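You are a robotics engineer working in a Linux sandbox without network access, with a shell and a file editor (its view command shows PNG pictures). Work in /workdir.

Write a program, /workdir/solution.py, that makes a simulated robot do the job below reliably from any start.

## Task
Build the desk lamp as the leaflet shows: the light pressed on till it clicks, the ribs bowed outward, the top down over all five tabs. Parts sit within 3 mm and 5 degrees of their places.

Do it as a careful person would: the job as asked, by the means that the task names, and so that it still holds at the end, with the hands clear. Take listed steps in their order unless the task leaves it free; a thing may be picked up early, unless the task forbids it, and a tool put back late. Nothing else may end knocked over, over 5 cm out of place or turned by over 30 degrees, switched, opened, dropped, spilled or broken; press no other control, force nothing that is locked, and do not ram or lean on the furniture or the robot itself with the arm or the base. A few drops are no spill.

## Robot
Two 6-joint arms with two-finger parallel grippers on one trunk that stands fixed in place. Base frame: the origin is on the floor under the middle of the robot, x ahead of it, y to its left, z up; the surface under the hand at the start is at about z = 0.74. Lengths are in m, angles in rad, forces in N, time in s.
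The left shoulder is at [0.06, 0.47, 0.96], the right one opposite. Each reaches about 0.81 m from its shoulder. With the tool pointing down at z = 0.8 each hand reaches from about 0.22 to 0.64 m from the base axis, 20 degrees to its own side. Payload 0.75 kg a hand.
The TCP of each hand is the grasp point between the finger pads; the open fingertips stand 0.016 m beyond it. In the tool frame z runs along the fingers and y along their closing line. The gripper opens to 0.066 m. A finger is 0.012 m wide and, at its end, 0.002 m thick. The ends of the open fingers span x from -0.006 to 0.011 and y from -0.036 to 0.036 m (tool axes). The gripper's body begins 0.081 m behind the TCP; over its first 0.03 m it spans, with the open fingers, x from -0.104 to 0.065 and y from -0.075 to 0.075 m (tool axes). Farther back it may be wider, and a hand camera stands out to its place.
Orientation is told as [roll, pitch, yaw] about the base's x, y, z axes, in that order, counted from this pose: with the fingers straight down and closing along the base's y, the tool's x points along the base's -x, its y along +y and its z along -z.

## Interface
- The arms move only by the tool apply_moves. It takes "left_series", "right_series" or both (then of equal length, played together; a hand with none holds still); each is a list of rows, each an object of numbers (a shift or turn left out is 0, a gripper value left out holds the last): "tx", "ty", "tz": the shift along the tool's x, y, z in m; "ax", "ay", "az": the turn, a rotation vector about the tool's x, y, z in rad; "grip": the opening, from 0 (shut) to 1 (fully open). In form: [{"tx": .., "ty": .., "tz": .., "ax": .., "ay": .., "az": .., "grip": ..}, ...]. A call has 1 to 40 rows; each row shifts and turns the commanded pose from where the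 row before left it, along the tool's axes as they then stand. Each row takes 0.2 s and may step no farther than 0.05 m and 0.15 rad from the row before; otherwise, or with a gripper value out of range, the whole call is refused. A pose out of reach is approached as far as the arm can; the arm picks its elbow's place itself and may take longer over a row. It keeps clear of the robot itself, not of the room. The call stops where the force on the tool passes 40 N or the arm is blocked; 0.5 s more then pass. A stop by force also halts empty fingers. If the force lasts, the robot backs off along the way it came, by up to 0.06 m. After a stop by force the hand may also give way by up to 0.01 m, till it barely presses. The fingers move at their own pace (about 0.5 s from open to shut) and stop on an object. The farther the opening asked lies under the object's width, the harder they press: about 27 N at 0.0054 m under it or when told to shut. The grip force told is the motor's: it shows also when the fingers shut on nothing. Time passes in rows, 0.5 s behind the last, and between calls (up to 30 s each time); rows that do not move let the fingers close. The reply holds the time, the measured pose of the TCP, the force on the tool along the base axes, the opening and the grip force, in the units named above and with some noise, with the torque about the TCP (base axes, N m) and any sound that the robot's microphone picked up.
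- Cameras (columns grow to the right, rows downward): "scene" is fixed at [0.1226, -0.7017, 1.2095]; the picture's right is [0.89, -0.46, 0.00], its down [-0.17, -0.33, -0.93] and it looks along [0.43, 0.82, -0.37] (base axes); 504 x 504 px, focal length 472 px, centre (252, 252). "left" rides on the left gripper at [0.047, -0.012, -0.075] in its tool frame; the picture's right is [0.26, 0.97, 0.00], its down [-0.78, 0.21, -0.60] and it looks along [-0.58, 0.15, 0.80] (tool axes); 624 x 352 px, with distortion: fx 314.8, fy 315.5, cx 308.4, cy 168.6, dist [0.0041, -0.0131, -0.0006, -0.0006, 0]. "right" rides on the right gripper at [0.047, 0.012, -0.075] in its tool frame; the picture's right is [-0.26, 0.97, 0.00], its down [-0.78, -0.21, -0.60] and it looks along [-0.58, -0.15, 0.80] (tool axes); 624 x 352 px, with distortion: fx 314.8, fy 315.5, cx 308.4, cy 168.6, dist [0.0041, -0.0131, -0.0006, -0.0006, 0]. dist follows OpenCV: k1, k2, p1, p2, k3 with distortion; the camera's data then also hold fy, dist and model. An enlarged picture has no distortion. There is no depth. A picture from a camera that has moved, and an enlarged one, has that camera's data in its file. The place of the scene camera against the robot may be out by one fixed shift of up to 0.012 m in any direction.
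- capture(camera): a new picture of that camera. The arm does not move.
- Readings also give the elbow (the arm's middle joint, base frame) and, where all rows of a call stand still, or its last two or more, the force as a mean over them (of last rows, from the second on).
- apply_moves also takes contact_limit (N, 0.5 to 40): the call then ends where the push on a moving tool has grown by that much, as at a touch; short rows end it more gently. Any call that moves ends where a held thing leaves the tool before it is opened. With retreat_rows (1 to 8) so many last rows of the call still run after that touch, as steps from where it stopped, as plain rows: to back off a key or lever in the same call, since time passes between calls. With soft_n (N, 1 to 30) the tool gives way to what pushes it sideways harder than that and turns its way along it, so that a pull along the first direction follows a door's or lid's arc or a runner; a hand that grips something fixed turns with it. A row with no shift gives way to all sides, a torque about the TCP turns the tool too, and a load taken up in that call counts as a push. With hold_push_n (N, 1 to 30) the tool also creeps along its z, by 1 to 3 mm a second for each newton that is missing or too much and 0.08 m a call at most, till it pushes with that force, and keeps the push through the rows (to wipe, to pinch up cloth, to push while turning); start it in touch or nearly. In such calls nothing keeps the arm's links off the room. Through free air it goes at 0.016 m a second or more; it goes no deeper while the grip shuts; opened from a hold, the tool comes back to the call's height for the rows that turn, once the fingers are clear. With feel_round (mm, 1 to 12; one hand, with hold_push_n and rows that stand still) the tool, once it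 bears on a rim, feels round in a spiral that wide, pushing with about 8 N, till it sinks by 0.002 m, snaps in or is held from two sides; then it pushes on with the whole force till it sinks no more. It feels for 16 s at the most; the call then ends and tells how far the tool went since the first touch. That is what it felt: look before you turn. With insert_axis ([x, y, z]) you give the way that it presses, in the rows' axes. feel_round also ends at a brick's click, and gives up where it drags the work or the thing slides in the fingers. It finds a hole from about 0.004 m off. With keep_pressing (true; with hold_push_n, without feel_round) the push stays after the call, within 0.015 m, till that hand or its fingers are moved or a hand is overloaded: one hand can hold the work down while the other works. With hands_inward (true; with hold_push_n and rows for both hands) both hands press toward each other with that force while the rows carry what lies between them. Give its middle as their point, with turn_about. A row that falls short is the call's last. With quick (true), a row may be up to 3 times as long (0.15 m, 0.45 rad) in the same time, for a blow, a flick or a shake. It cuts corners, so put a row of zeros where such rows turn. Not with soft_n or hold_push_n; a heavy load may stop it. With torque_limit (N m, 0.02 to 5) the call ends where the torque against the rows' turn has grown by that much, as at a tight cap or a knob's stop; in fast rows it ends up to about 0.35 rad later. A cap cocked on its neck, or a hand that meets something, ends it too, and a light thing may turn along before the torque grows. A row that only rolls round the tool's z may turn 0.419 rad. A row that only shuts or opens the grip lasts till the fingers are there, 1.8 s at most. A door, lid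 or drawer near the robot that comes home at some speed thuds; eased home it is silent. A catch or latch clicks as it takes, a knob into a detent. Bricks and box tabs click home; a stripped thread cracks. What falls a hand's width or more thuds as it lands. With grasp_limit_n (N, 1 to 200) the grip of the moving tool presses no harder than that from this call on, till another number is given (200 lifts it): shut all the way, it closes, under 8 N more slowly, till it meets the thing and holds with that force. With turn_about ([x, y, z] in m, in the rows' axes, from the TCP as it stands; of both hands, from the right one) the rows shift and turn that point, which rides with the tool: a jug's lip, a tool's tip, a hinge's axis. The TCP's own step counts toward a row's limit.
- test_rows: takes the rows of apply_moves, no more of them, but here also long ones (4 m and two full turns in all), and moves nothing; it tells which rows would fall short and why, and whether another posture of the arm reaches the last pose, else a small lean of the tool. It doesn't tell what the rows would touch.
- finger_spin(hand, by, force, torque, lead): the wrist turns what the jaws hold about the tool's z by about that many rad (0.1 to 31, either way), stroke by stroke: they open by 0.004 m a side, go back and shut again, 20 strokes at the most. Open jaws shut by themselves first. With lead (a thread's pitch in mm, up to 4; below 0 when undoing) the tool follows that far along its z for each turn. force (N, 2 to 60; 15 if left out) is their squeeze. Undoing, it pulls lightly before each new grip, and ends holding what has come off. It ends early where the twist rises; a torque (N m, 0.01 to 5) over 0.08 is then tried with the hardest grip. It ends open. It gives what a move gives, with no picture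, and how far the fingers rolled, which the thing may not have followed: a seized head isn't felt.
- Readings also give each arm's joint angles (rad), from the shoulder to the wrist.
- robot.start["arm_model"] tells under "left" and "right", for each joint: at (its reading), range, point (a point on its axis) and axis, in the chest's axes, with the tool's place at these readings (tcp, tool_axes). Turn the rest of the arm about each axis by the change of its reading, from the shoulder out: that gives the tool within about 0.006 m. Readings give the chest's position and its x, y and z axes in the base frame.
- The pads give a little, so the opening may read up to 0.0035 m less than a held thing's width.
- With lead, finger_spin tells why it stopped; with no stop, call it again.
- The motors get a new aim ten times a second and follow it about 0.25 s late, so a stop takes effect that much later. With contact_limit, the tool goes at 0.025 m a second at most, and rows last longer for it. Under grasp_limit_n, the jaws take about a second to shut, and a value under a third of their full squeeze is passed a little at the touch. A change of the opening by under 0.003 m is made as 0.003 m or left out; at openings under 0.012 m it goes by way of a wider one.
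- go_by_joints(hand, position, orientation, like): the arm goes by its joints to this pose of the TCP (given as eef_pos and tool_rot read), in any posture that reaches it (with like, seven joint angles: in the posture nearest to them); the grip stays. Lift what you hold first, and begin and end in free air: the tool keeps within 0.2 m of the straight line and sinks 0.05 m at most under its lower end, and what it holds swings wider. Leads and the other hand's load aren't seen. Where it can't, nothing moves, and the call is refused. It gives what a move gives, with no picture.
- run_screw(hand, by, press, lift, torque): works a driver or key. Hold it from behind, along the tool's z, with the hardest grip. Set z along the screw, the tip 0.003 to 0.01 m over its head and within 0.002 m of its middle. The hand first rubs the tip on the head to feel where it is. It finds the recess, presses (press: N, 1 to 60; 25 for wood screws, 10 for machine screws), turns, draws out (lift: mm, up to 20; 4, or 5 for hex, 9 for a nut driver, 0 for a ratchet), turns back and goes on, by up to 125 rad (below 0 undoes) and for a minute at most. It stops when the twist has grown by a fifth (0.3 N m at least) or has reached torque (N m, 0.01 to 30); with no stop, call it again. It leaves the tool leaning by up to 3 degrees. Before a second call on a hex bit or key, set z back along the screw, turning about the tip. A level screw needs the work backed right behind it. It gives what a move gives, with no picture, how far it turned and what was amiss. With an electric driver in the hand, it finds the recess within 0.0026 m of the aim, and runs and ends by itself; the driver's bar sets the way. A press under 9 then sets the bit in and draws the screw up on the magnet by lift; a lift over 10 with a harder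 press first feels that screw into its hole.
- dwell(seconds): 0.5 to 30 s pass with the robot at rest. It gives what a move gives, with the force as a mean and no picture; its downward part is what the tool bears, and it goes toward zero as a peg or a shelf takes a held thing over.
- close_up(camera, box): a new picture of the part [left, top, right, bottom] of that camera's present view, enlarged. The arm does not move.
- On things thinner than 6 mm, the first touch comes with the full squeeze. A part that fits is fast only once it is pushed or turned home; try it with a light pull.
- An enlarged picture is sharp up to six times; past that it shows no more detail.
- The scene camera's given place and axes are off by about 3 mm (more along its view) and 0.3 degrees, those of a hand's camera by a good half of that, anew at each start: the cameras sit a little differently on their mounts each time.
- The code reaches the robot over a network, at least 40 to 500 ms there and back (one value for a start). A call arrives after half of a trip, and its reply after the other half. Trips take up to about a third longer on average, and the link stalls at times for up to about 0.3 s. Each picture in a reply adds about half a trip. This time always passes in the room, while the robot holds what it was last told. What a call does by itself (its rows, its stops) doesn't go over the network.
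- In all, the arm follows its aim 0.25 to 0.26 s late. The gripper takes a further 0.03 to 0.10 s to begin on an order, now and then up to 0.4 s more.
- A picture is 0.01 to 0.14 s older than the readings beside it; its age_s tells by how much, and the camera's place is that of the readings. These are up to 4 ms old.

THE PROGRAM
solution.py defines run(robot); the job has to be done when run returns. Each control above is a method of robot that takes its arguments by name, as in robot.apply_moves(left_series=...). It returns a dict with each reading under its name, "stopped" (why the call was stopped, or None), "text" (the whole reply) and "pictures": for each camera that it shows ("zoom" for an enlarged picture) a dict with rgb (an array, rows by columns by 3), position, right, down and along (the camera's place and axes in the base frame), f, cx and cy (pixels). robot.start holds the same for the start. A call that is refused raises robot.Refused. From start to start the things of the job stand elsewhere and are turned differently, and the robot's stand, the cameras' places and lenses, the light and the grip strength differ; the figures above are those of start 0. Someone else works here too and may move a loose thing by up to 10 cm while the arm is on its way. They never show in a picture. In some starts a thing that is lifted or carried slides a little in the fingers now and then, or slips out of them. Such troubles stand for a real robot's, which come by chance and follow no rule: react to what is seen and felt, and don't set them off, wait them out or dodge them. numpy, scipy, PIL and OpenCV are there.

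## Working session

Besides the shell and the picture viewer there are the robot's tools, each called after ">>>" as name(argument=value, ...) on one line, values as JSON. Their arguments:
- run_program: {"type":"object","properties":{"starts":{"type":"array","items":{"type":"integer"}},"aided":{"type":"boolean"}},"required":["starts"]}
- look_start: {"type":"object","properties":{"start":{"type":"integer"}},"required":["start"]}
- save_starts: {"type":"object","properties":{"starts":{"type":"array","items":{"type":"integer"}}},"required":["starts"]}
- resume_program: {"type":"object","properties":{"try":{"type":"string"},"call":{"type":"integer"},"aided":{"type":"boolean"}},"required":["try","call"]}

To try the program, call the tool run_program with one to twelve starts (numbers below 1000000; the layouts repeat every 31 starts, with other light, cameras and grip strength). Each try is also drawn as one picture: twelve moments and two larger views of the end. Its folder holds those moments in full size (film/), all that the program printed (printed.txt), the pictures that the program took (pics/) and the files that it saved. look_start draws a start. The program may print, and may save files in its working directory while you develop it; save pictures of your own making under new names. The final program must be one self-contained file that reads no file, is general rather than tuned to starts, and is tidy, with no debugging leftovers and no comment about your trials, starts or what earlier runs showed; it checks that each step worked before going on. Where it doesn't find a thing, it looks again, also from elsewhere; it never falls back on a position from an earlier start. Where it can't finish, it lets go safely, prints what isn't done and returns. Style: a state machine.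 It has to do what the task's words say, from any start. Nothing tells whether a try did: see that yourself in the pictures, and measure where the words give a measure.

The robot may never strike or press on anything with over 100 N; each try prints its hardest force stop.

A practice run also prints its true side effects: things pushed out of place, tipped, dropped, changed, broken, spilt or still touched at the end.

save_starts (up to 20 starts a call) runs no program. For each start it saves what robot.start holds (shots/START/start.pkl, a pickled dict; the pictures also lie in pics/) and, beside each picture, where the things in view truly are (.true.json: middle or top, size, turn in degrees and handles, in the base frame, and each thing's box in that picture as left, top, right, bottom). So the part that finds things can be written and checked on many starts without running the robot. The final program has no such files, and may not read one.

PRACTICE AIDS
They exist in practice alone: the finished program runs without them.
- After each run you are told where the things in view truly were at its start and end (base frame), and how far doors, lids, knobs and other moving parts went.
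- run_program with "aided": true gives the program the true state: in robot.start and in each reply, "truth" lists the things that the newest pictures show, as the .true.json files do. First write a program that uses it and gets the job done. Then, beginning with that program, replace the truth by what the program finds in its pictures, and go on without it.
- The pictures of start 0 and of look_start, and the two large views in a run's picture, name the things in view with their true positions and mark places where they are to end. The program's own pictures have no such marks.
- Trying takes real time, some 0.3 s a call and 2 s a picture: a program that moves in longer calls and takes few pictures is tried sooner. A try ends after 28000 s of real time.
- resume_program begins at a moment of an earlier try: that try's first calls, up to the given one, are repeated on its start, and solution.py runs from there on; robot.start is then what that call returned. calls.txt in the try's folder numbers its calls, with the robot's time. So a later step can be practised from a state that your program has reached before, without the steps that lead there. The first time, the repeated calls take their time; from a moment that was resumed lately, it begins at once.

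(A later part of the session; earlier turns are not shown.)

```bash
cd /workdir/dev; cat p2_vision.py
```

```text
from p1_core import *  # DBG


# ---------------------------------------------------------------- pictures

OTHER, MAT, WALNUT, PLYWOOD, ORANGE, YELLOW, WHITE, DARK, OUTSIDE = range(9)
REDNESS, YELLOWNESS, PALENESS = (1.0, -0.5, -0.5), (0.5, 0.5, -1.0), (0.3, -1.0, 0.7)
BLONDNESS = (-0.7, 1.5, -0.5)      # tells plywood from walnut and from the tube
DARKNESS = (-0.3, -0.3, -0.4)
USUAL_MAT = np.array([165.0, 180.0, 146.0])


def grow(mask, by):
    return cv2.distanceTransform((~mask).astype(np.uint8), cv2.DIST_L2, 3) <= by


def mat_colour(rgb):
    """The colour of the green mat, which serves as the grey card; None if little of it shows."""
    pixels = rgb[::3, ::3].reshape(-1, 3)
    green = (pixels[:, 1] > 1.02 * pixels[:, 0]) & (pixels[:, 1] > 1.1 * pixels[:, 2]) & (pixels[:, 1] > 90)
    return np.median(pixels[green], axis=0) if green.mean() > 0.15 else None


class View:
    """A picture with its camera's pose and its pixels sorted into colour classes."""

    def __init__(self, data, camera, mat):
        self.pose = camera
        self.focal = np.array([data["f"], data.get("fy", data["f"])])
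        self.centre = np.array([data["cx"], data["cy"]])
        self.dist = data.get("dist", np.zeros(5))
        self.colour = (data["rgb"].astype(np.float32) + 4) / np.float32(mat + 4)
        self.size = np.array(self.colour.shape[1::-1])
        smooth = cv2.GaussianBlur(self.colour, (0, 0), 1.0)
        u, v = np.log(smooth[..., 0] / smooth[..., 1]), np.log(smooth[..., 2] / smooth[..., 1])
        w, light = u + 0.45 * v, smooth.max(axis=2)
        self.labels = np.select(
            [(light < 0.34) & (u < 0.3), (abs(u - 0.02) < 0.09) & (abs(v) < 0.065), (v < -0.24) & (w < 0.09),
             (v < -0.78 * u) & (u > 0.38), (v < -0.55), w > 0.28, (u > 0.21) & (v < -0.12),
             (v > 0.05) & (u > 0.05) & (u < 0.22) & (light > 0.6)],
            [DARK, MAT, YELLOW, ORANGE, YELLOW, WALNUT, PLYWOOD, WHITE], OTHER).astype(np.uint8)
        thick = ~grow(self.labels != DARK, 0.02 * data["f"])
        self.hidden = grow(thick, 0.035 * data["f"]) & grow(self.labels == DARK, 0.008 * data["f"])

    def pixels(self, points):
        """Pixel places of points given in the camera's frame."""
        depth = np.maximum(points[..., 2], 1e-3)
        x, y = np.clip(points[..., 0] / depth, -3, 3), np.clip(points[..., 1] / depth, -3, 3)
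        k1, k2, p1, p2, _ = self.dist
        r2 = np.minimum(x * x + y * y, 1.6)
        gain = 1 + r2 * (k1 + r2 * k2)
        bent = np.stack([x * gain + 2 * p1 * x * y + p2 * (r2 + 2 * x * x),
                         y * gain + 2 * p2 * x * y + p1 * (r2 + 2 * y * y)], axis=-1)
        return bent * self.focal + self.centre

    def project(self, points):
        return self.pixels(carry(inverse(self.pose), points))

    def read(self, image, uv, outside):
        inside = ((uv >= 0) & (uv < self.size)).all(axis=-1)
        index = np.clip(uv, 0, self.size - 1).astype(int)
        return np.where(inside, image[index[..., 1], index[..., 0]], outside)

    def classes(self, points):
        return self.read(self.labels, self.project(points), OUTSIDE)

    def cover(self, bodies, margin=1.5 * MM):
        """The pixels behind the fingers and behind these convex bodies (sets of corner points)."""
        mask = self.hidden.astype(np.uint8)
        for corners in bodies:
            hull = cv2.convexHull(np.round(self.project(corners)).astype(np.int32))
            width = 2 * margin * self.focal[0] / norm(corners.mean(axis=0) - self.pose[:3, 3])
            cv2.fillConvexPoly(mask, hull, 1)
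            cv2.polylines(mask, [hull], True, 1, int(width) + 1)
        return mask.astype(bool)


# ---------------------------------------------------------------- models of the parts

def ring(radius, z=0.0, count=16):
    a = np.arange(count) * 2 * np.pi / count
    return np.c_[radius * np.cos(a), radius * np.sin(a), np.full(count, z)] * MM


def rectangle(x0, x1, y0, y1, z=0.0):
    return np.array([[x0, y0, z], [x1, y0, z], [x1, y1, z], [x0, y1, z]]) * MM


def along_outline(corners, spacing):
    """Points along a closed outline, with the direction of the side that each lies on."""
    points, tangents = [], []
    for a, b in zip(corners, np.roll(corners, -1, axis=0)):
        n = max(1, round(norm(b - a) / spacing))
        points += [a + (b - a) * (k + 0.5) / n for k in range(n)]
        tangents += [unit(b - a)] * n
    return np.array(points), np.array(tangents)


def edge_rows(points, tangents, one, other, channel, always=False):
    """Edge samples: place, direction, the normals of the two faces that meet, colour weights, and
    whether the edge shows always or only where it is part of the silhouette."""
    parts = [np.broadcast_to(x, points.shape) for x in (points, tangents, one, other, channel)]
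    return np.c_[np.hstack(parts), np.full(len(points), float(always))]


def solid_edges(corners, depth, channel, spacing=3 * MM, bottom=True):
    """The edges of a flat outline (counter-clockwise) that is drawn down by depth."""
    points, tangents = along_outline(corners, spacing)
    outward = np.cross(tangents, UP)
    rows = [edge_rows(points, tangents, outward, UP, channel)]
    if bottom:
        rows.append(edge_rows(points - UP * depth, tangents, outward, -UP, channel))
    sides = np.cross(unit(np.roll(corners, -1, axis=0) - corners), UP)
    for drop in np.arange(0.7 * spacing, depth - 0.5 * spacing, spacing):
        rows.append(edge_rows(corners - UP * drop, UP, sides, np.roll(sides, 1, axis=0), channel))
    return np.vstack(rows)


def turned_edges(profile, channel, count=48):
    """The rims of a round solid whose profile is given as radius and height, from the bottom up."""
    outward = unit(ring(1, 0, count))
    slopes = unit(np.diff(np.array(profile, float), axis=0))
    faces = [-UP] + [outward * up - UP * out for out, up in slopes] + [UP]
    return np.vstack([edge_rows(ring(radius, z, count), np.cross(UP, outward), below, above, channel)
                      for (radius, z), below, above in zip(profile, faces, faces[1:])])


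def marking_edges(corners, channel, spacing=2 * MM):
    """The edges of a patch on a face; the channel is higher inside than around it."""
    points, tangents = along_outline(corners, spacing)
    outward = np.cross(tangents, UP)
    return edge_rows(points, tangents, outward, outward, channel, always=True)


def placed_edges(rows, T):
    turned = [rows[:, k:k + 3] @ T[:3, :3].T for k in (3, 6, 9)]
    return np.hstack([carry(T, rows[:, :3])] + turned + [rows[:, 12:]])


def slot_edges(inner, outer, width):
    rows = marking_edges(rectangle(inner, outer, -width / 2, width / 2), np.negative(REDNESS))
    return np.vstack([placed_edges(rows, flat_pose(0, 0, 0, k * FIFTH)) for k in range(5)])


def slot_points(*radii):
    return np.vstack([ring(r, 0, 5) for r in radii])


def spread_over(poses, points):
    return np.einsum("nij,kj->nki", poses[:, :3, :3], points) + poses[:, None, :3, 3]


class Probes:
    """Points of a part and around it, each with what its colour class counts for."""

    def __init__(self, *groups):
        self.points = np.vstack([points for points, *_ in groups])
        tables = []
        for points, weight, wanted, covering in groups:
            table = np.full(OUTSIDE + 1, -1.0)
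            table[[DARK, OUTSIDE, *covering]] = 0
            table[list(wanted)] = 1
            tables.append(np.tile(table * weight / len(points), (len(points), 1)))
        self.table = np.vstack(tables) / sum(weight for _, weight, *_ in groups)

    def score(self, view, poses):
        return self.table[np.arange(len(self.points)), view.classes(spread_over(poses, self.points))].sum(axis=1)


class Part:
    def __init__(self, name, level, radius, height, colour, probes, edges, period=0.0, slots=None):
        self.name = name
        self.level = TABLE + level * MM      # height of its origin when it stands on the table
        self.radius, self.height = radius * MM, height * MM
        self.colour, self.probes, self.edges = colour, probes, edges
        self.period, self.slots = period, slots    # the turn after which it looks the same; points in its slots
        self.middle = UP * (height / 2 - level) * MM
        self.hull = np.vstack([ring(radius, z - level, 24) for z in (0, height)])


FIFTH = 2 * np.pi / 5
SLOT_RADIUS = 48 * MM
RIB_BODY, RIB_TAB, RIB_TOP = 115.5 * MM, 15.5 * MM, 127.5 * MM
RIB_PITCH = 46 * MM
UPRIGHT = pose(rot_x(np.pi / 2))


def rib_outline():
    t = np.linspace(0, 1, 13)
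    bow = np.c_[15 - 7 * t + 17 * np.sin(np.pi * t ** 0.7), 115.5 * t]
    top = [(2, 115.5), (2, 124.5), (0, 127.5), (-8, 127.5), (-10, 124.5), (-10, 115.5), (-16, 115.5)]
    foot = [(-16, 0), (-12, 0), (-12, -14.5), (-11, -15.5), (11, -15.5), (12, -14.5), (12, 0)]
    outline = np.vstack([bow, top, foot])
    return np.c_[outline, np.full(len(outline), 2.0)] * MM


RIB_EDGES = placed_edges(solid_edges(rib_outline(), 4 * MM, REDNESS), UPRIGHT)
RIB_FINE_EDGES = placed_edges(np.vstack([solid_edges(rib_outline(), 4 * MM, REDNESS, MM)] + [
    row for row in solid_edges(rib_outline(), 4 * MM, REDNESS, 0.15 * MM) if row[5]]), UPRIGHT)
RIB_CORNERS = carry(UPRIGHT, np.vstack([rib_outline(), rib_outline() - 4 * MM * UP]))
RIB_PIECES = [RIB_CORNERS[keep] for keep in (RIB_CORNERS[:, 2] > -MM, (RIB_CORNERS[:, 2] < MM) & (abs(RIB_CORNERS[:, 0]) < 13 * MM))]
RIB_FACE = np.array([(x, 0, z) for x, z in ((-8, 30), (18, 30), (-8, 65), (18, 65), (-8, 100), (8, 100), (-4, 121))]) * MM
RIB_TAB_TOP = np.array([(x, y, 127.5) for x in (-7, -4, -1) for y in (-2, 0, 2)]) * MM
SLOT_EDGES = marking_edges(rectangle(-12.2, 12.2, -2.15, 2.15), DARKNESS, 0.4 * MM)
RIB_SEATS = [flat_pose(0, k * RIB_PITCH, 0) for k in range(-2, 3)]
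STANDING = (PLYWOOD, ORANGE, OTHER)

BASE = Part("base", 25, 72, 33, (WALNUT,),
            Probes((ring(65, 0, 24), 3, (WALNUT,), STANDING), (ring(87, -12, 24), 3, (MAT,), STANDING),
                   (ring(4, 8, 6), 1, (YELLOW, ORANGE, WHITE), (PLYWOOD, OTHER))),
            np.vstack([solid_edges(ring(72, 0, 120), 0, REDNESS, bottom=False), slot_edges(36.2, 60.3, 3.9)]),
            FIFTH, slot_points(39, 45, 51, 57))
TOP = Part("top", 6, 60, 26, (WALNUT,),
           Probes((ring(55, 0, 24), 3, (WALNUT,), STANDING), (ring(67, -3, 24), 3, (MAT,), STANDING),
                  (ring(4, 12, 6), 1, (WALNUT,), ())),
           np.vstack([solid_edges(ring(60, 0, 120), 6 * MM, REDNESS), slot_edges(37.8, 50.5, 4.45)]),
           FIFTH, slot_points(40, 44, 48))
PUCK = Part("light", 0, 24.5, 27, (YELLOW,),
            Probes((ring(10, 25, 8), 2, (YELLOW,), ()), (ring(20.5, 22, 12), 1, (WHITE,), (OTHER,)),
                   (ring(37, 12, 12), 1, (MAT,), STANDING + (WALNUT,))),
            np.vstack([marking_edges(ring(16.05, 22.1, 48), YELLOWNESS),
                       turned_edges(((24.5, 0), (24.5, 18.4), (20.8, 22.1)), PALENESS)[48:]]))
TUBE = Part("tube", 0, 28, 111, (ORANGE,),
            Probes((np.vstack([ring(25.5, 111, 12), ring(23, 55, 8), ring(23, 5, 12)]), 2, (ORANGE,), (WALNUT,)),
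                   (np.vstack([ring(35, 111, 16), ring(35, 0, 16)]), 2, (MAT,), STANDING + (WALNUT, WHITE))),
            solid_edges(ring(28, 111, 72), 111 * MM, REDNESS))


def block_with(seats):
    """The slotted block with ribs in these seats; its x axis points the way of their bows."""
    groups = [(along_outline(rectangle(-24, 24, -109, 109), 16 * MM)[0], 1, (WALNUT,), STANDING),
              (along_outline(rectangle(-41, 41, -126, 126, -10), 16 * MM)[0], 1, (MAT,), STANDING)]
    groups += [(carry(RIB_SEATS[k], RIB_FACE), 0.2, (PLYWOOD,), (OTHER, ORANGE)) for k in seats]
    edges = [solid_edges(rectangle(-30, 30, -115, 115), 20 * MM, REDNESS)]
    edges += [placed_edges(RIB_EDGES[RIB_EDGES[:, 2] > MM], RIB_SEATS[k]) for k in seats]
    return Part("block", 20, 119, 148 if seats else 20, (WALNUT, PLYWOOD), Probes(*groups), np.vstack(edges),
                2 * np.pi if seats else np.pi)


def finger_edges(near_y):
    """The outline of the open fingers' ends as a hand's camera sees it, in the tool's frame."""
    rows = []
    for y, outline in ((near_y, ((-3.4, -10), (-1.2, 15.1), (9.5, 14.6), (15.2, -10))),
                       (-near_y, ((-7.2, -10), (-1.8, 15.9), (8.5, 15.9), (16.4, -10)))):
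        corners = np.array([(x * MM, y, z * MM) for x, z in outline])
        for a, b, outward in zip(corners, corners[1:], ((-1, 0, 0), UP, (1, 0, 0))):
            rows.append(edge_rows(np.linspace(a, b, 16)[2:-2], unit(b - a), outward, outward, DARKNESS, always=True))
    return np.vstack(rows)


def rib_silhouette(eye, channel):
    """Those of a rib's edges that have no other part of it before or behind them, as seen from eye."""
    rows = RIB_FINE_EDGES.copy()
    rows[:, 12:15] = channel
    sight = rows[:, :3] + 0.15 * MM * (rows[:, 6:9] + rows[:, 9:12]) - eye
    ways = (np.linspace(-2, 2, 21)[:, None] * MM - eye[1]) / sight[:, 1]
    x, _, z = np.moveaxis(eye + sight * ways[..., None], -1, 0) / MM
    face = cv2.fillPoly(np.zeros((1600, 600), np.uint8), [np.int32(rib_outline()[:, :2] / MM * 10 + 200)], 1)
    return rows[~face[np.int32(z * 10 + 200).clip(0, 1599), np.int32(x * 10 + 200).clip(0, 599)].any(axis=0)]


def clear_of_ribs(rows, eye, seats):
    """Those of the block's edges that have no other rib before or behind them, as seen from eye."""
    for k in seats:
        y, sight = RIB_SEATS[k][1, 3], rows[:, :3] - eye
        x, _, z = (eye + sight * ((y - eye[1]) / sight[:, 1])[:, None]).T / MM
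        rows = rows[(abs(x - 6) > 25) | (abs(z - 65) > 66) | (abs(rows[:, 1] - y) < 3 * MM)]
    return rows


# ---------------------------------------------------------------- finding and measuring

def grid_poses(xs, ys, z, yaws=(0.0,)):
    x, y, yaw = (a.ravel() for a in np.meshgrid(xs, ys, yaws))
    poses = np.tile(np.eye(4), (len(x), 1, 1))
    poses[:, 0, 0] = poses[:, 1, 1] = np.cos(yaw)
    poses[:, 0, 1], poses[:, 1, 0] = -np.sin(yaw), np.sin(yaw)
    poses[:, :3, 3] = np.c_[x, y, np.full(len(x), z)]
    return poses


def best_pose(view, probes, poses):
    """The best-scoring pose; of several that score alike, the middle one."""
    scores = np.concatenate([probes.score(view, poses[k:k + 4000]) for k in range(0, len(poses), 4000)])
    best = poses[scores.argmax()]
    alike = poses[(scores > scores.max() - 0.02) & (norm(poses[:, :3, 3] - best[:3, 3]) < 0.015)]
    alike = alike[alike[:, :3, 0] @ best[:3, 0] > 0.98]
    return flat_pose(*alike[:, :3, 3].mean(axis=0), yaw_of(alike.mean(axis=0))), scores.max()


def spot(view, part, near=(0.47, 0.15), span=(0.3, 0.62), level=None):
    """Where the part most likely stands upright in this view, and how well it matches (1 at best)."""
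    level = part.level if level is None else level
    step = min(part.radius / 6, 8 * MM)
    cells = grid_poses(*(c + np.arange(-s, s + step / 2, step) for c, s in zip(near, span)), level)
    likely = grow(np.isin(view.labels, part.colour), 0.03 * view.focal[0])
    cells = cells[view.read(likely, view.project(cells[:, :3, 3] + UP * 0.01), False)]
    if not len(cells):
        return None, -1.0
    coarse, fine = [0.0], np.zeros(1)
    if part.period and part.slots is None:
        coarse, fine = np.arange(0, part.period, 0.12), np.arange(-4, 5) * 0.02
    T, _ = best_pose(view, part.probes, np.vstack([cells @ flat_pose(0, 0, 0, yaw) for yaw in coarse]))
    shifts = np.linspace(-step, step, 9)
    T, score = best_pose(view, part.probes, grid_poses(T[0, 3] + shifts, T[1, 3] + shifts, level, yaw_of(T) + fine))
    if part.slots is not None:
        shifts = np.arange(-4, 5) * MM
        poses = grid_poses(T[0, 3] + shifts, T[1, 3] + shifts, level, np.arange(0, part.period, 0.025))
        redness = cv2.GaussianBlur(view.colour @ np.float32(REDNESS), (0, 0), 1.0)
        redness[view.hidden] = usual = np.median(view.read(redness, view.project(carry(T, ring(45))), 0.3))
        T = poses[view.read(redness, view.project(spread_over(poses, part.slots)), usual).sum(axis=1).argmin()]
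    return T, score


def find_edges(view, rows, T, reach, hidden):
    """Seeks the model's visible edges across their direction, up to reach pixels off.
    Returns the samples found, their normals and places in the picture, and how many were sought."""
    eye = inverse(T)[:3, 3] - rows[:, :3]
    one, other = (eye * rows[:, 6:9]).sum(axis=1), (eye * rows[:, 9:12]).sum(axis=1)
    shown = (one * other < 0) | (rows[:, 15] > 0)
    rows, outward = rows[shown], (abs(other)[:, None] * rows[:, 6:9] + abs(one)[:, None] * rows[:, 9:12])[shown]
    outward[rows[:, 15] > 0] = rows[rows[:, 15] > 0, 6:9]
    uv = view.pixels(carry(T, rows[:, :3]))
    normals = unit(view.pixels(carry(T, rows[:, :3] + 1e-4 * rows[:, 3:6])) - uv)[:, ::-1] * (1, -1)
    normals *= np.sign(((view.pixels(carry(T, rows[:, :3] + 1e-4 * unit(outward))) - uv) * normals).sum(axis=1))[:, None]
    blur = max(0.8, view.focal[0] / 1200)
    steps = np.arange(-reach - 2 * blur, reach + 2 * blur + 0.01, 0.5)
    lines = uv[:, None] + steps[:, None] * normals[:, None]
    free = ~view.read(hidden, lines[:, abs(steps) <= 3], True).any(axis=1)
    rows, uv, normals, lines = rows[free], uv[free], normals[free], lines[free]
    if not len(rows):
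        return rows, normals, uv, 0
    grid = np.float32(lines - 0.5)
    profiles = cv2.remap(view.colour, grid[..., 0], grid[..., 1], cv2.INTER_LINEAR, borderMode=cv2.BORDER_REPLICATE)
    slopes = -ndimage.gaussian_filter1d((profiles * rows[:, None, 12:15]).sum(axis=2), 2 * blur, order=1, mode="nearest")
    slopes *= 2 * blur * ~view.read(hidden, lines, True)
    peak = (slopes * np.exp(-0.5 * (steps / (1.5 * reach)) ** 2) * (abs(steps) <= reach)).argmax(axis=1)
    a, b, c = (slopes[np.arange(len(peak)), np.clip(peak + k, 0, len(steps) - 1)] for k in (-1, 0, 1))
    offsets = steps[peak] + 0.25 * (a - c) / np.minimum(a - 2 * b + c, -1e-9)
    found = (b > 0.012) & (b >= a) & (b >= c)
    return rows[found], normals[found], (uv + offsets[:, None] * normals)[found], len(rows)


def fit(view, rows, guess, spread, reach=4 * MM, bodies=(), start=None):
    """Fits an edge model's pose. spread is how far it may lie from guess, as shifts and turns in
    its own axes. Returns the pose, the share of its visible edges that match, and their number."""
    hidden = view.cover(bodies)
    prior = inverse(view.pose) @ guess
    T = prior if start is None else inverse(view.pose) @ start
    scale = view.focal[0] / norm(carry(T, rows[:, :3].mean(axis=0)))
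    noise = max(0.7, 0.2 * MM * scale)
    reach = max(reach * scale, 3 * noise)
    for reach in np.r_[reach, np.geomspace(reach, 3 * noise, 5)]:
        found, normals, places, sought = find_edges(view, rows, T, reach, hidden)
        if len(found) < 8:
            return guess, 0.0, 0

        def misses(pose_):
            return ((view.pixels(carry(pose_, found[:, :3])) - places) * normals).sum(axis=1)

        for width in np.geomspace(reach, max(reach / 4, noise), 4):
            miss = misses(T)
            slopes = np.stack([(misses(T @ motion(d)) - miss) * 1e5 for d in np.eye(6) * 1e-5], axis=1)
            weights = 1 / (1 + (miss / width) ** 2) / noise
            system = np.vstack([slopes * weights[:, None], np.diag(1 / np.asarray(spread))])
            T = T @ motion(-np.linalg.lstsq(system, np.r_[miss * weights, difference(prior, T) / spread], rcond=None)[0])
    matched = int((abs(misses(T)) < 1.5 * noise).sum())
    view.debug = getattr(view, "debug", []) + [(places, misses(T), view.pixels(carry(T, found[:, :3])), found, normals)]  # DBG
    return view.pose @ T, matched / sought, matched
```

```bash
cd /workdir/dev; cat p3_arm.py p4_plan.py
```

```text
from p2_vision import *  # DBG


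# ---------------------------------------------------------------- the arms

class Calibration:
    """Where the hands truly are at given joint readings. Each arm's zero errors, its give under
    load and its camera's seat are learnt from pictures of the lamp base, which lies level."""

    SPREAD = np.r_[np.full(6, 0.03), np.full(3, 0.03), np.full(3, 0.4 * MM), np.full(3, 0.003)]
    NOISE = np.r_[np.full(3, 0.7 * MM), np.full(3, 0.004)]
    AT_ODDS = 25.0

    def __init__(self, mounts):
        self.mounts = mounts
        self.values = {side: np.zeros(len(self.SPREAD)) for side in mounts}
        self.places, self.sightings, self.cost = [], [], 0.0

    def error(self, side, q):
        error = self.values[side][:6].copy()
        error[[1, 2, 4]] += self.values[side][6:9] * levers(q)[[1, 2, 4]]
        return error

    def tool(self, side, q):
        return forward(SHOULDER[side], q + self.error(side, q))

    def camera(self, side, q):
        return self.tool(side, q) @ motion(self.values[side][9:]) @ self.mounts[side]

    def joints(self, side, T, near=None):
        """The joint readings at which the tool truly stands at T."""
        q = backward(SHOULDER[side], T, near)
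        return q - self.error(side, q - self.error(side, q))

    def base_moved(self):
        if self.places and self.places[-1] is not None:
            self.places.append(None)

    def learn(self, side, q, seen):
        """Takes in the base's pose as this arm's camera saw it; returns its pose on the table.
        A sighting that is at odds with those before it means that the base has been moved."""
        base = self.camera(side, q) @ seen
        fresh = not self.places or self.places[-1] is None
        if fresh:
            self.places[-1:] = [np.r_[base[:2, 3], yaw_of(base)]]
        turns = round((self.places[-1][2] - yaw_of(base)) / FIFTH)
        self.sightings.append((side, q, seen @ flat_pose(0, 0, 0, turns * FIFTH), len(self.places) - 1))
        n = len(self.SPREAD)

        def misses(x):
            self.values = {"left": x[:n], "right": x[n:2 * n]}
            self.places = list(x[2 * n:].reshape(-1, 3))
            rows = [difference(self.place(k), self.camera(side_, q_) @ seen_) / self.NOISE
                    for side_, q_, seen_, k in self.sightings]
            return np.concatenate([x[:2 * n] / np.tile(self.SPREAD, 2)] + rows)

        start = np.concatenate([self.values["left"], self.values["right"]] + self.places)
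        solved = least_squares(misses, start, x_scale=0.01, loss="soft_l1", f_scale=3.0, ftol=1e-3, max_nfev=8)
        self.rise = solved.cost - self.cost  # DBG
        if solved.cost > self.cost + self.AT_ODDS and not fresh:
            misses(start)
            self.sightings.pop()
            self.base_moved()
            return self.learn(side, q, seen)
        misses(solved.x)
        self.cost = solved.cost
        return self.place(-1)

    def looks(self, side, here=False):
        """How often this arm has seen the base: in all, or where it stands now."""
        return sum(seer == side and (not here or k == len(self.places) - 1) for seer, _, _, k in self.sightings)

    def place(self, k):
        x, y, yaw = self.places[k]
        return flat_pose(x, y, BASE.level, yaw)


def read_pose(reply, side):
    return pose(Rotation.from_euler("xyz", reply[side + "_tool_rot"]).as_matrix() @ DOWNWARD, reply[side + "_eef_pos"])


def camera_mount(start, side):
    """Where a hand's camera sits on the tool, set right by where it sees the fingertips."""
    data = start["pictures"][side]
    view = View(data, inverse(read_pose(start, side)) @ camera_pose(data), USUAL_MAT)
    view.hidden[:] = False
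    fingers = finger_edges(np.copysign(Arm.OPENING / 2, view.pose[1, 3]))
    tool, share, _ = fit(view, fingers, np.eye(4), np.repeat([2 * MM, 0.002], 3), 5 * MM)
    return inverse(tool) @ view.pose if share > 0.6 else view.pose


def eased(n):
    """n fractions of a way that begin and end gently."""
    steps = np.minimum(1, np.minimum(np.arange(1, n + 1) / 2, np.arange(n, 0, -1) / 3))
    return np.cumsum(steps) / steps.sum()


class Arm:
    """Moves one hand to true poses, making up for the sag and the friction of its soft joints."""

    SAG = np.array([0.0, 0.05, 0.03, 0.0, 0.0, 0.0])
    FRICTION = np.array([0.0045, 0.013, 0.0105, 0.005, 0.006, 0.008])
    STIFFNESS = np.array([95.0, 165.0, 245.0, 48.0, 79.0, 15.0])
    SHAKE = (1.3, -1.15, 1.0, -0.85, 0.7, -0.55, 0.0)
    OPENING = 0.066

    def __init__(self, robot, side, calibration):
        self.robot, self.side, self.calibration = robot, side, calibration
        self.shoulder = SHOULDER[side]
        self.take(robot.start)
        self.command, self.goal = read_pose(robot.start, side), self.q
        self.trim, self.adrift = np.zeros(6), True
        self.lens = {key: value for key, value in robot.start["pictures"][side].items() if key != "rgb"}
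        self.mat = USUAL_MAT

    def take(self, reply):
        """Takes in a reply; the finely told position of the tool sharpens the coarsely told angles."""
        self.reply, self.width = reply, reply[self.side + "_grip_width"]
        q = np.delete(reply[self.side + "_joint angles"], 2) * JOINT_SIGNS[self.side]
        near, told = forward(self.shoulder, q), read_pose(reply, self.side)
        weights = np.repeat([20.0, 1.0], 3)
        miss = np.r_[told[:3, 3] - near[:3, 3], rotvec(told[:3, :3] @ near[:3, :3].T)] * weights
        system = np.vstack([jacobian(self.shoulder, q, near[:3, 3]) * weights[:, None], np.eye(6)])
        self.q = q + np.linalg.lstsq(system, np.r_[miss, np.zeros(6)], rcond=None)[0]

    @property
    def tool(self):
        return self.calibration.tool(self.side, self.q)

    def aim(self, q):
        """The joint command that leaves the arm at q."""
        return q - self.SAG * levers(q) + self.trim

    def give(self, force, point):
        """How far the joint commands must lead for the tool to push with this force at this point."""
        return jacobian(self.shoulder, self.q, point)[:3].T @ force / self.STIFFNESS

    @property
    def force(self):
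        """The force on the tool."""
        return np.array(self.reply.get(self.side + "_mean force", self.reply[self.side + "_wrist_force"]))

    def send(self, commands, opening=None, **options):
        """Plays joint commands, one for each row; returns why the call stopped, if it did."""
        rows = []
        for command in commands:
            for target in between(self.command, forward(self.shoulder, command), 0.048, 0.145):
                rows.append(dict(zip(("tx", "ty", "tz", "ax", "ay", "az"), difference(self.command, target).tolist())))
                self.command = target
        if opening is not None:
            rows[0]["grip"] = min(1.0, opening / self.OPENING)
        return self.play(rows, **options)

    def play(self, rows, **options):
        for k in range(0, len(rows), 40):
            self.take(self.robot.apply_moves(**{self.side + "_series": rows[k:k + 40]}, **options))
            stop = self.reply["stopped"] or ("out of reach" if "out of reach" in self.reply["text"] else None)
            if stop:
                self.adrift, self.goal = True, self.q
                self.command = forward(self.shoulder, self.aim(self.q))
                return stop
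        return None

    def insist(self, stop):
        if stop:
            raise Trouble(f"the {self.side} arm fell short: {stop}")

    def swing(self, q):
        """Goes by the joints, through free air; the robot's command then agrees with the one kept here."""
        self.goal, command = q, self.aim(q)
        self.command = forward(self.shoulder, command)
        angles = Rotation.from_matrix(self.command[:3, :3] @ DOWNWARD).as_euler("xyz")
        like = np.insert(command * JOINT_SIGNS[self.side], 2, 0.0)
        self.take(self.robot.go_by_joints(hand=self.side, position=self.command[:3, 3].tolist(),
                                          orientation=angles.tolist(), like=like.tolist()))
        self.adrift = bool(self.reply["stopped"])
        self.insist(self.reply["stopped"])

    def anchor(self):
        if self.adrift:
            self.swing(self.goal)

    @property
    def target(self):
        return self.calibration.tool(self.side, self.goal)

    def way(self, targets, speed):
        """Joint readings along straight lines through the targets; the hand never rolls through its stop."""
        way = [self.goal]
        for B in targets:
            A = self.calibration.tool(self.side, way[-1])
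            turn = rotvec(B[:3, :3] @ A[:3, :3].T)
            middle = pose(rot(turn / 2) @ A[:3, :3], (A[:3, 3] + B[:3, 3]) / 2)
            rolls = [way[-1][5]] + [backward(self.shoulder, T, way[-1])[5] for T in (middle, B)]
            if abs(turn[2]) > 0.3 and abs(np.diff(rolls)).max() > np.pi:
                turn -= unit(turn) * 2 * np.pi
            for s in eased(int(max(norm(B[:3, 3] - A[:3, 3]) / (0.2 * speed), norm(turn) / 0.125)) + 3):
                T = pose(rot(turn * s) @ A[:3, :3], A[:3, 3] + s * (B[:3, 3] - A[:3, 3]))
                way.append(self.calibration.joints(self.side, T, way[-1]))
        return np.array(way)

    def glide(self, *targets, speed=0.17, opening=None, **options):
        """Moves through the targets; returns why it stopped short, if it did."""
        way = self.way(targets, speed)
        drag = self.FRICTION * np.tanh(np.diff(way, axis=0) / 0.0003)
        commands = [self.aim(q) + d for q, d in zip(way[1:], drag)]
        self.goal = way[-1]
        return self.send(commands + [commands[-1], self.aim(self.goal)], opening, **options)

    def move(self, *targets, **options):
        self.insist(self.glide(*targets, **options))

    def go(self, T):
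        """Moves through free air: straight, or by the joints where the wrist would have to whirl."""
        if abs(self.way([T], 0.1)[:, 4]).min() > 0.12:
            self.move(T)
        else:
            self.swing(self.calibration.joints(self.side, T, self.goal))

    def creep(self, targets, speed=0.05):
        """Goes on through targets that lie in a line; each step makes up for what the one before missed."""
        trim = self.trim
        try:
            for T in targets:
                self.move(T, speed=speed)
                self.robot.note("   creep", self.side, difference(T, self.tool)[:3] / MM)  # DBG
                self.trim = self.trim + np.clip(self.goal - self.q, -0.01, 0.01)
        finally:
            self.trim = trim

    def settle(self, T, within=1.0 * MM, tries=3):
        """Shakes the joints into the middle of their friction till the tool stands at T."""
        self.goal = self.calibration.joints(self.side, T, self.goal)
        for _ in range(tries):
            self.insist(self.send([self.aim(self.goal) + size * self.FRICTION for size in self.SHAKE]))
            self.trim += 0.5 * np.clip(self.goal - self.q, -0.01, 0.01) * (self.SAG > 0)
            miss = difference(T, self.tool)
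            self.robot.note("   settle", self.side, miss[:3] / MM, miss[3:] / DEG, "trim", self.trim * 1000)  # DBG
            if norm(miss[:2]) < within and abs(miss[2]) < 2 * within and norm(miss[3:]) < 6 * within:
                break

    def relax(self):
        """Stops pressing: the command goes to where the arm stands."""
        self.goal = self.q
        self.send([self.aim(self.q)] * 2)

    def grip(self, opening, force=None):
        options = {} if force is None else {"grasp_limit_n": force}
        self.play([{"grip": min(1.0, opening / self.OPENING)}], **options)
        return self.width

    def look(self, centre=None, radius=None):
        """A picture of the hand's camera: all of it, or enlarged around a ball."""
        if centre is None:
            data = self.robot.capture(camera=self.side)["pictures"][self.side]
        else:
            x, y, z = carry(inverse(self.calibration.camera(self.side, self.q)), centre)
            f, size = self.lens["f"], np.array([624, 352])
            half = np.clip(f * radius * norm([x, y, z]) / z ** 2, 30, 175) * size / size[1]
            middle = np.clip([self.lens["cx"] + f * x / z, self.lens["cy"] + f * y / z], half, size - half)
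            box = np.r_[middle - half, middle + half].round().astype(int).tolist()
            data = self.robot.close_up(camera=self.side, box=box)["pictures"]["zoom"]
        mat = mat_colour(data["rgb"])
        self.mat = self.mat if mat is None else mat
        view = View(data, self.calibration.camera(self.side, self.q), self.mat)
        view.side, view.q = self.side, self.q
        self.robot.keep(view, data)  # DBG
        return view


class Load:
    """A part that a hand has taken: where it stood, and how it sits in the fingers."""

    def __init__(self, arm, name, origin, hull):
        self.arm, self.name, self.origin, self.hull = arm, name, origin, hull
        self.held, self.width = inverse(arm.tool) @ origin, arm.width

    @property
    def pose(self):
        return self.arm.tool @ self.held

    def slipped(self):
        return self.arm.width < 0.5 * self.width or "left the tool" in (self.arm.reply["stopped"] or "")

    def check(self):
        if self.slipped():
            raise Trouble(f"the {self.name} slipped out of the fingers")
from p3_arm import *  # DBG


# ---------------------------------------------------------------- room and reach

TIP = np.array([3.0, 0.0, 16.0]) * MM      # the middle between the fingertips, in the tool's frame
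PINCH = {"base": (16 * MM, 0.5 * MM), "top": (34 * MM, 4 * MM),      # width and height at which a part is taken
         "light": (49 * MM, 6 * MM), "tube": (56 * MM, 88 * MM)}
RIB_GRASP = pose(np.diag([1.0, -1.0, -1.0]), np.array([6.0, 0.0, 74.0]) * MM)
LEAFLET_FOOT, LEAFLET_SLOPE, LEAFLET_TOP = 0.61, 0.3, 1.01


def hand_points(opening):
    """Points on the outside of the gripper, in the tool's frame."""
    half = opening / MM / 2
    fingers = [(3 - s / 22 + i * (5 + s / 3), j * (half + out), 16 - s) for s in (0, 22, 44, 66)
               for i in (-1, 1) for j in (-1, 1) for out in (0.07 * s, 2 + 0.37 * s)]
    rail = [(x, y, z) for x, z in ((-16, -75), (22, -75), (-36, -95), (30, -95)) for y in range(-76, 77, 38)]
    camera = [(x, y, z) for x, z in ((45, -73), (65, -80)) for y in (-30, 0, 30)]
    bracket = [(x, y, z) for x, z in ((-40, -85), (-70, -108), (-102, -95), (-118, -118)) for y in (-22, 22)]
    return np.vstack([np.array(fingers + rail + camera + bracket) * MM, ring(48, -150, 8), ring(48, -200, 8)])


def posts(part, T):
    """The room that a part takes, as upright cylinders: x, y, radius and the height of the top."""
    if part.name == "block":
        centres = carry(T, [(0, y, 0) for y in np.linspace(-0.09, 0.09, 7)])
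        return np.array([(x, y, 0.039, TABLE + part.height) for x, y, _ in centres])
    return np.array([(T[0, 3], T[1, 3], part.radius, T[2, 3] - part.level + TABLE + part.height)])


def swept(part, A, B):
    return np.vstack([posts(part, T) for T in [A] + between(A, B)])


def gap(one, other):
    if not len(one) or not len(other):
        return 1.0
    return (norm(one[:, None, :2] - other[None, :, :2]) - one[:, None, 2] - other[None, :, 2]).min()


def apart(points, obstacles):
    """How far these points stay from the obstacles and above the table."""
    aside = norm(points[:, None, :2] - obstacles[None, :, :2]) - obstacles[:, 2]
    above = points[:, None, 2] - obstacles[:, 3]
    distances = np.hypot(np.maximum(aside, 0), np.maximum(above, 0)) + np.minimum(np.maximum(aside, above), 0)
    return min(distances.min(initial=1.0), points[:, 2].min() - TABLE)


def clearance(T, opening, obstacles, wall):
    """How far the gripper at T stays from the obstacles, the table and the leaflet behind them."""
    points = carry(T, hand_points(opening))
    before = np.maximum(wall + LEAFLET_SLOPE * (points[:, 2] - TABLE) - points[:, 0], points[:, 2] - LEAFLET_TOP)
    points[:32, 2] = np.maximum(points[:32, 2], TABLE + 0.015)
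    return min(apart(points, obstacles), before.min() + 0.01)


def backed(T, by):
    return T @ pose(None, (0, 0, -by))


def raised(side, T, z):
    """T at that height or above, drawn toward the shoulder as far as the arm needs."""
    T = shifted(T, UP * max(0.0, z - T[2, 3]))
    wrist = T[:3, 3] - T[:3, 2] * HAND - SHOULDER[side]
    excess = norm(wrist[:2]) - np.sqrt((WRIST_REACH - MM) ** 2 - wrist[2] ** 2)
    return shifted(T, -max(0.0, excess) * unit(wrist * (1, 1, 0)))


def pinch(side, part, T, turn, lean):
    """The tool pose that takes a round part, turned from the arm's own direction and leaning outward."""
    R = tool_axes(bearing(side, T[:3, 3]) + turn, lean)
    return pose(R, T[:3, 3] + UP * (PINCH[part.name][1] + 5 * MM * np.sin(lean)) - R @ TIP)


def opening_for(part):
    return min(Arm.OPENING, PINCH[part.name][0] + 0.024)


def pinch_serves(side, part, places, turn, lean, obstacles, least):
    """Whether this grasp can take the part at its first place and bring it to the others."""
    first = pinch(side, part, places[0], turn, lean)
    grasps = [T @ inverse(places[0]) @ first for T in places]
    way = [backed(first, 0.08)] + between(backed(first, 0.08), first) + between(first, grasps[-1])
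    if not reaches(side, *way) or not all(reaches(side, shifted(T, 0.05 * UP)) for T in grasps):
        return False
    wall = max(LEAFLET_FOOT, places[0][0, 3] + part.radius)
    return all(clearance(backed(T, by), opening_for(part), obstacles, wall) > least
               for T in grasps for by in (0, 0.04, 0.08))


def choose_pinch(side, part, places, obstacles, leans=(0.0, 0.3, 0.5, 0.65, 0.8)):
    """The most upright grasp, as turn and lean, that serves at all these places of the part."""
    for least in (0.012, 0.004):
        for lean in leans:
            for turn in (0, 0.3, -0.3, 0.45, -0.45, 0.6, -0.6, 0.9, -0.9, 1.3, -1.3, 1.7, -1.7):
                if pinch_serves(side, part, places, turn, lean, obstacles, least):
                    return turn, lean
    return None


def free_places(part, T, keep_out, later):
    """Places for a loose part, the nearest first, where the left hand can take it straight from above."""
    places = grid_poses(np.arange(0.28, 0.56, 0.025), np.arange(-0.05, 0.62, 0.025), part.level)
    for place in places[np.argsort(norm(places[:, :3, 3] - T[:3, 3]))]:
        if (0.29 < norm(place[:2, 3] - SHOULDER["left"][:2]) < 0.545 and place[0, 3] - part.radius > 0.25
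                and gap(posts(part, place), keep_out) > 0.025 and choose_pinch("left", part, [place], later, (0.0,))):
            yield place


def plan_shift(part, T, obstacles, keep_out, later):
    """Which arm brings a loose part to which free place, with which grasp; None if neither can."""
    for side in ("left", "right"):
        if choose_pinch(side, part, [T], obstacles):
            for place, _ in zip(free_places(part, T, keep_out, later), range(40)):
                place = place @ flat_pose(0, 0, 0, yaw_of(T) + bearing(side, place[:3, 3]) - bearing(side, T[:3, 3]))
                grasp = choose_pinch(side, part, [T, place], obstacles)
                if grasp:
                    return side, place, grasp
    return None


def block_grasp(T, lean):
    """The right hand takes the block across its width at its right end, leaning away from the ribs."""
    along = T[:3, 1] * np.sign(T[1, 1])
    R = tool_axes(np.arctan2(along[1], along[0]), lean)
    return pose(R, T[:3, 3] - 0.097 * along - 0.010 * UP - R @ TIP)


def block_posture(A, B, bends=(0.35, 0.2, 0.13)):
    """The right hand's lean, and whether its wrist is flipped, to slide the block from A to B with the
    wrist well bent; None if the arm cannot do it."""
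    for bend, lean, flip in product(bends, (0.8, 0.93, 0.67), (False, True)):
        first, last = block_grasp(A, lean), block_grasp(B, lean)
        stops = [backed(first, 0.09), first, last, backed(last, 0.09)]
        if reaches("right", stops[0], *(T for pair in zip(stops, stops[1:]) for T in between(*pair)), flip=flip, bend=bend):
            return lean, flip
    return None


def slot_pose(base, k):
    """Where the k-th rib stands in the base."""
    return base @ flat_pose(0, 0, 0, k * FIFTH) @ flat_pose(SLOT_RADIUS, 0, 0)


def slots_in_reach(base, spare=0.0):
    grasps = [slot_pose(base, k) @ RIB_GRASP for k in range(5)]
    return all(reaches("left", shifted(T, by * UP) @ flat_pose(0, 0, 0, roll), spare=spare)
               for T in grasps for by in (0, 0.16) for roll in (-0.06, 0.06))


def ribs_in_reach(block, seats, spare=0.0):
    return all(reaches("left", shifted(block @ RIB_SEATS[k] @ RIB_GRASP, 0.05 * UP), spare=spare) for k in seats)


def block_goal(block, seats, obstacles):
    """The nearest place for the block from which the left hand can take every rib."""
    part, yaw = block_with(()), yaw_of(block)
    places = grid_poses(np.arange(0.29, 0.46, 0.02), np.arange(-0.02, 0.2, 0.02), part.level, yaw + np.arange(-2, 3) * 0.2)
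    costs = norm(places[:, :3, 3] - block[:3, 3]) + 0.15 * norm(places[:, :3, 0] - block[:3, 0])
    for T in places[np.argsort(costs)]:
        if (ribs_in_reach(T, seats, 0.018) and posts(part, T)[:, 0].min() > 0.275
                and gap(swept(part, block, T), obstacles) > 0.012 and block_posture(block, T, (0.22,))):
            return T
    return None


def base_goal(base, lane, block, loose):
    """Where to build: within easy reach of the left arm, clear of the block's lane, and with as
    little as may be in the way. The base is turned so that no slot needs the wrist's blind angle."""
    best, least = None, np.inf
    for T in grid_poses(np.arange(0.30, 0.53, 0.02), np.arange(0.14, 0.5, 0.02), BASE.level):
        distance = norm(T[:2, 3] - SHOULDER["left"][:2])
        if not 0.36 < distance < 0.465 or gap(posts(BASE, T), lane) < 0.025:
            continue
        off = wrap(yaw_of(base) - bearing("left", T[:3, 3]), FIFTH)
        T = T @ flat_pose(0, 0, 0, yaw_of(base) - off + np.copysign(max(abs(off), 0.4), off))
        way = swept(BASE, base, T)
        if gap(way, block) < min(0.015, gap(posts(BASE, base), block) - MM):
            continue
        cost = norm(T[:3, 3] - base[:3, 3]) + 2 * abs(distance - 0.42) + 0.3 * sum(gap(way, x) < 0.015 for x in loose)
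        if cost < least:
            best, least = T, cost
    return best
```

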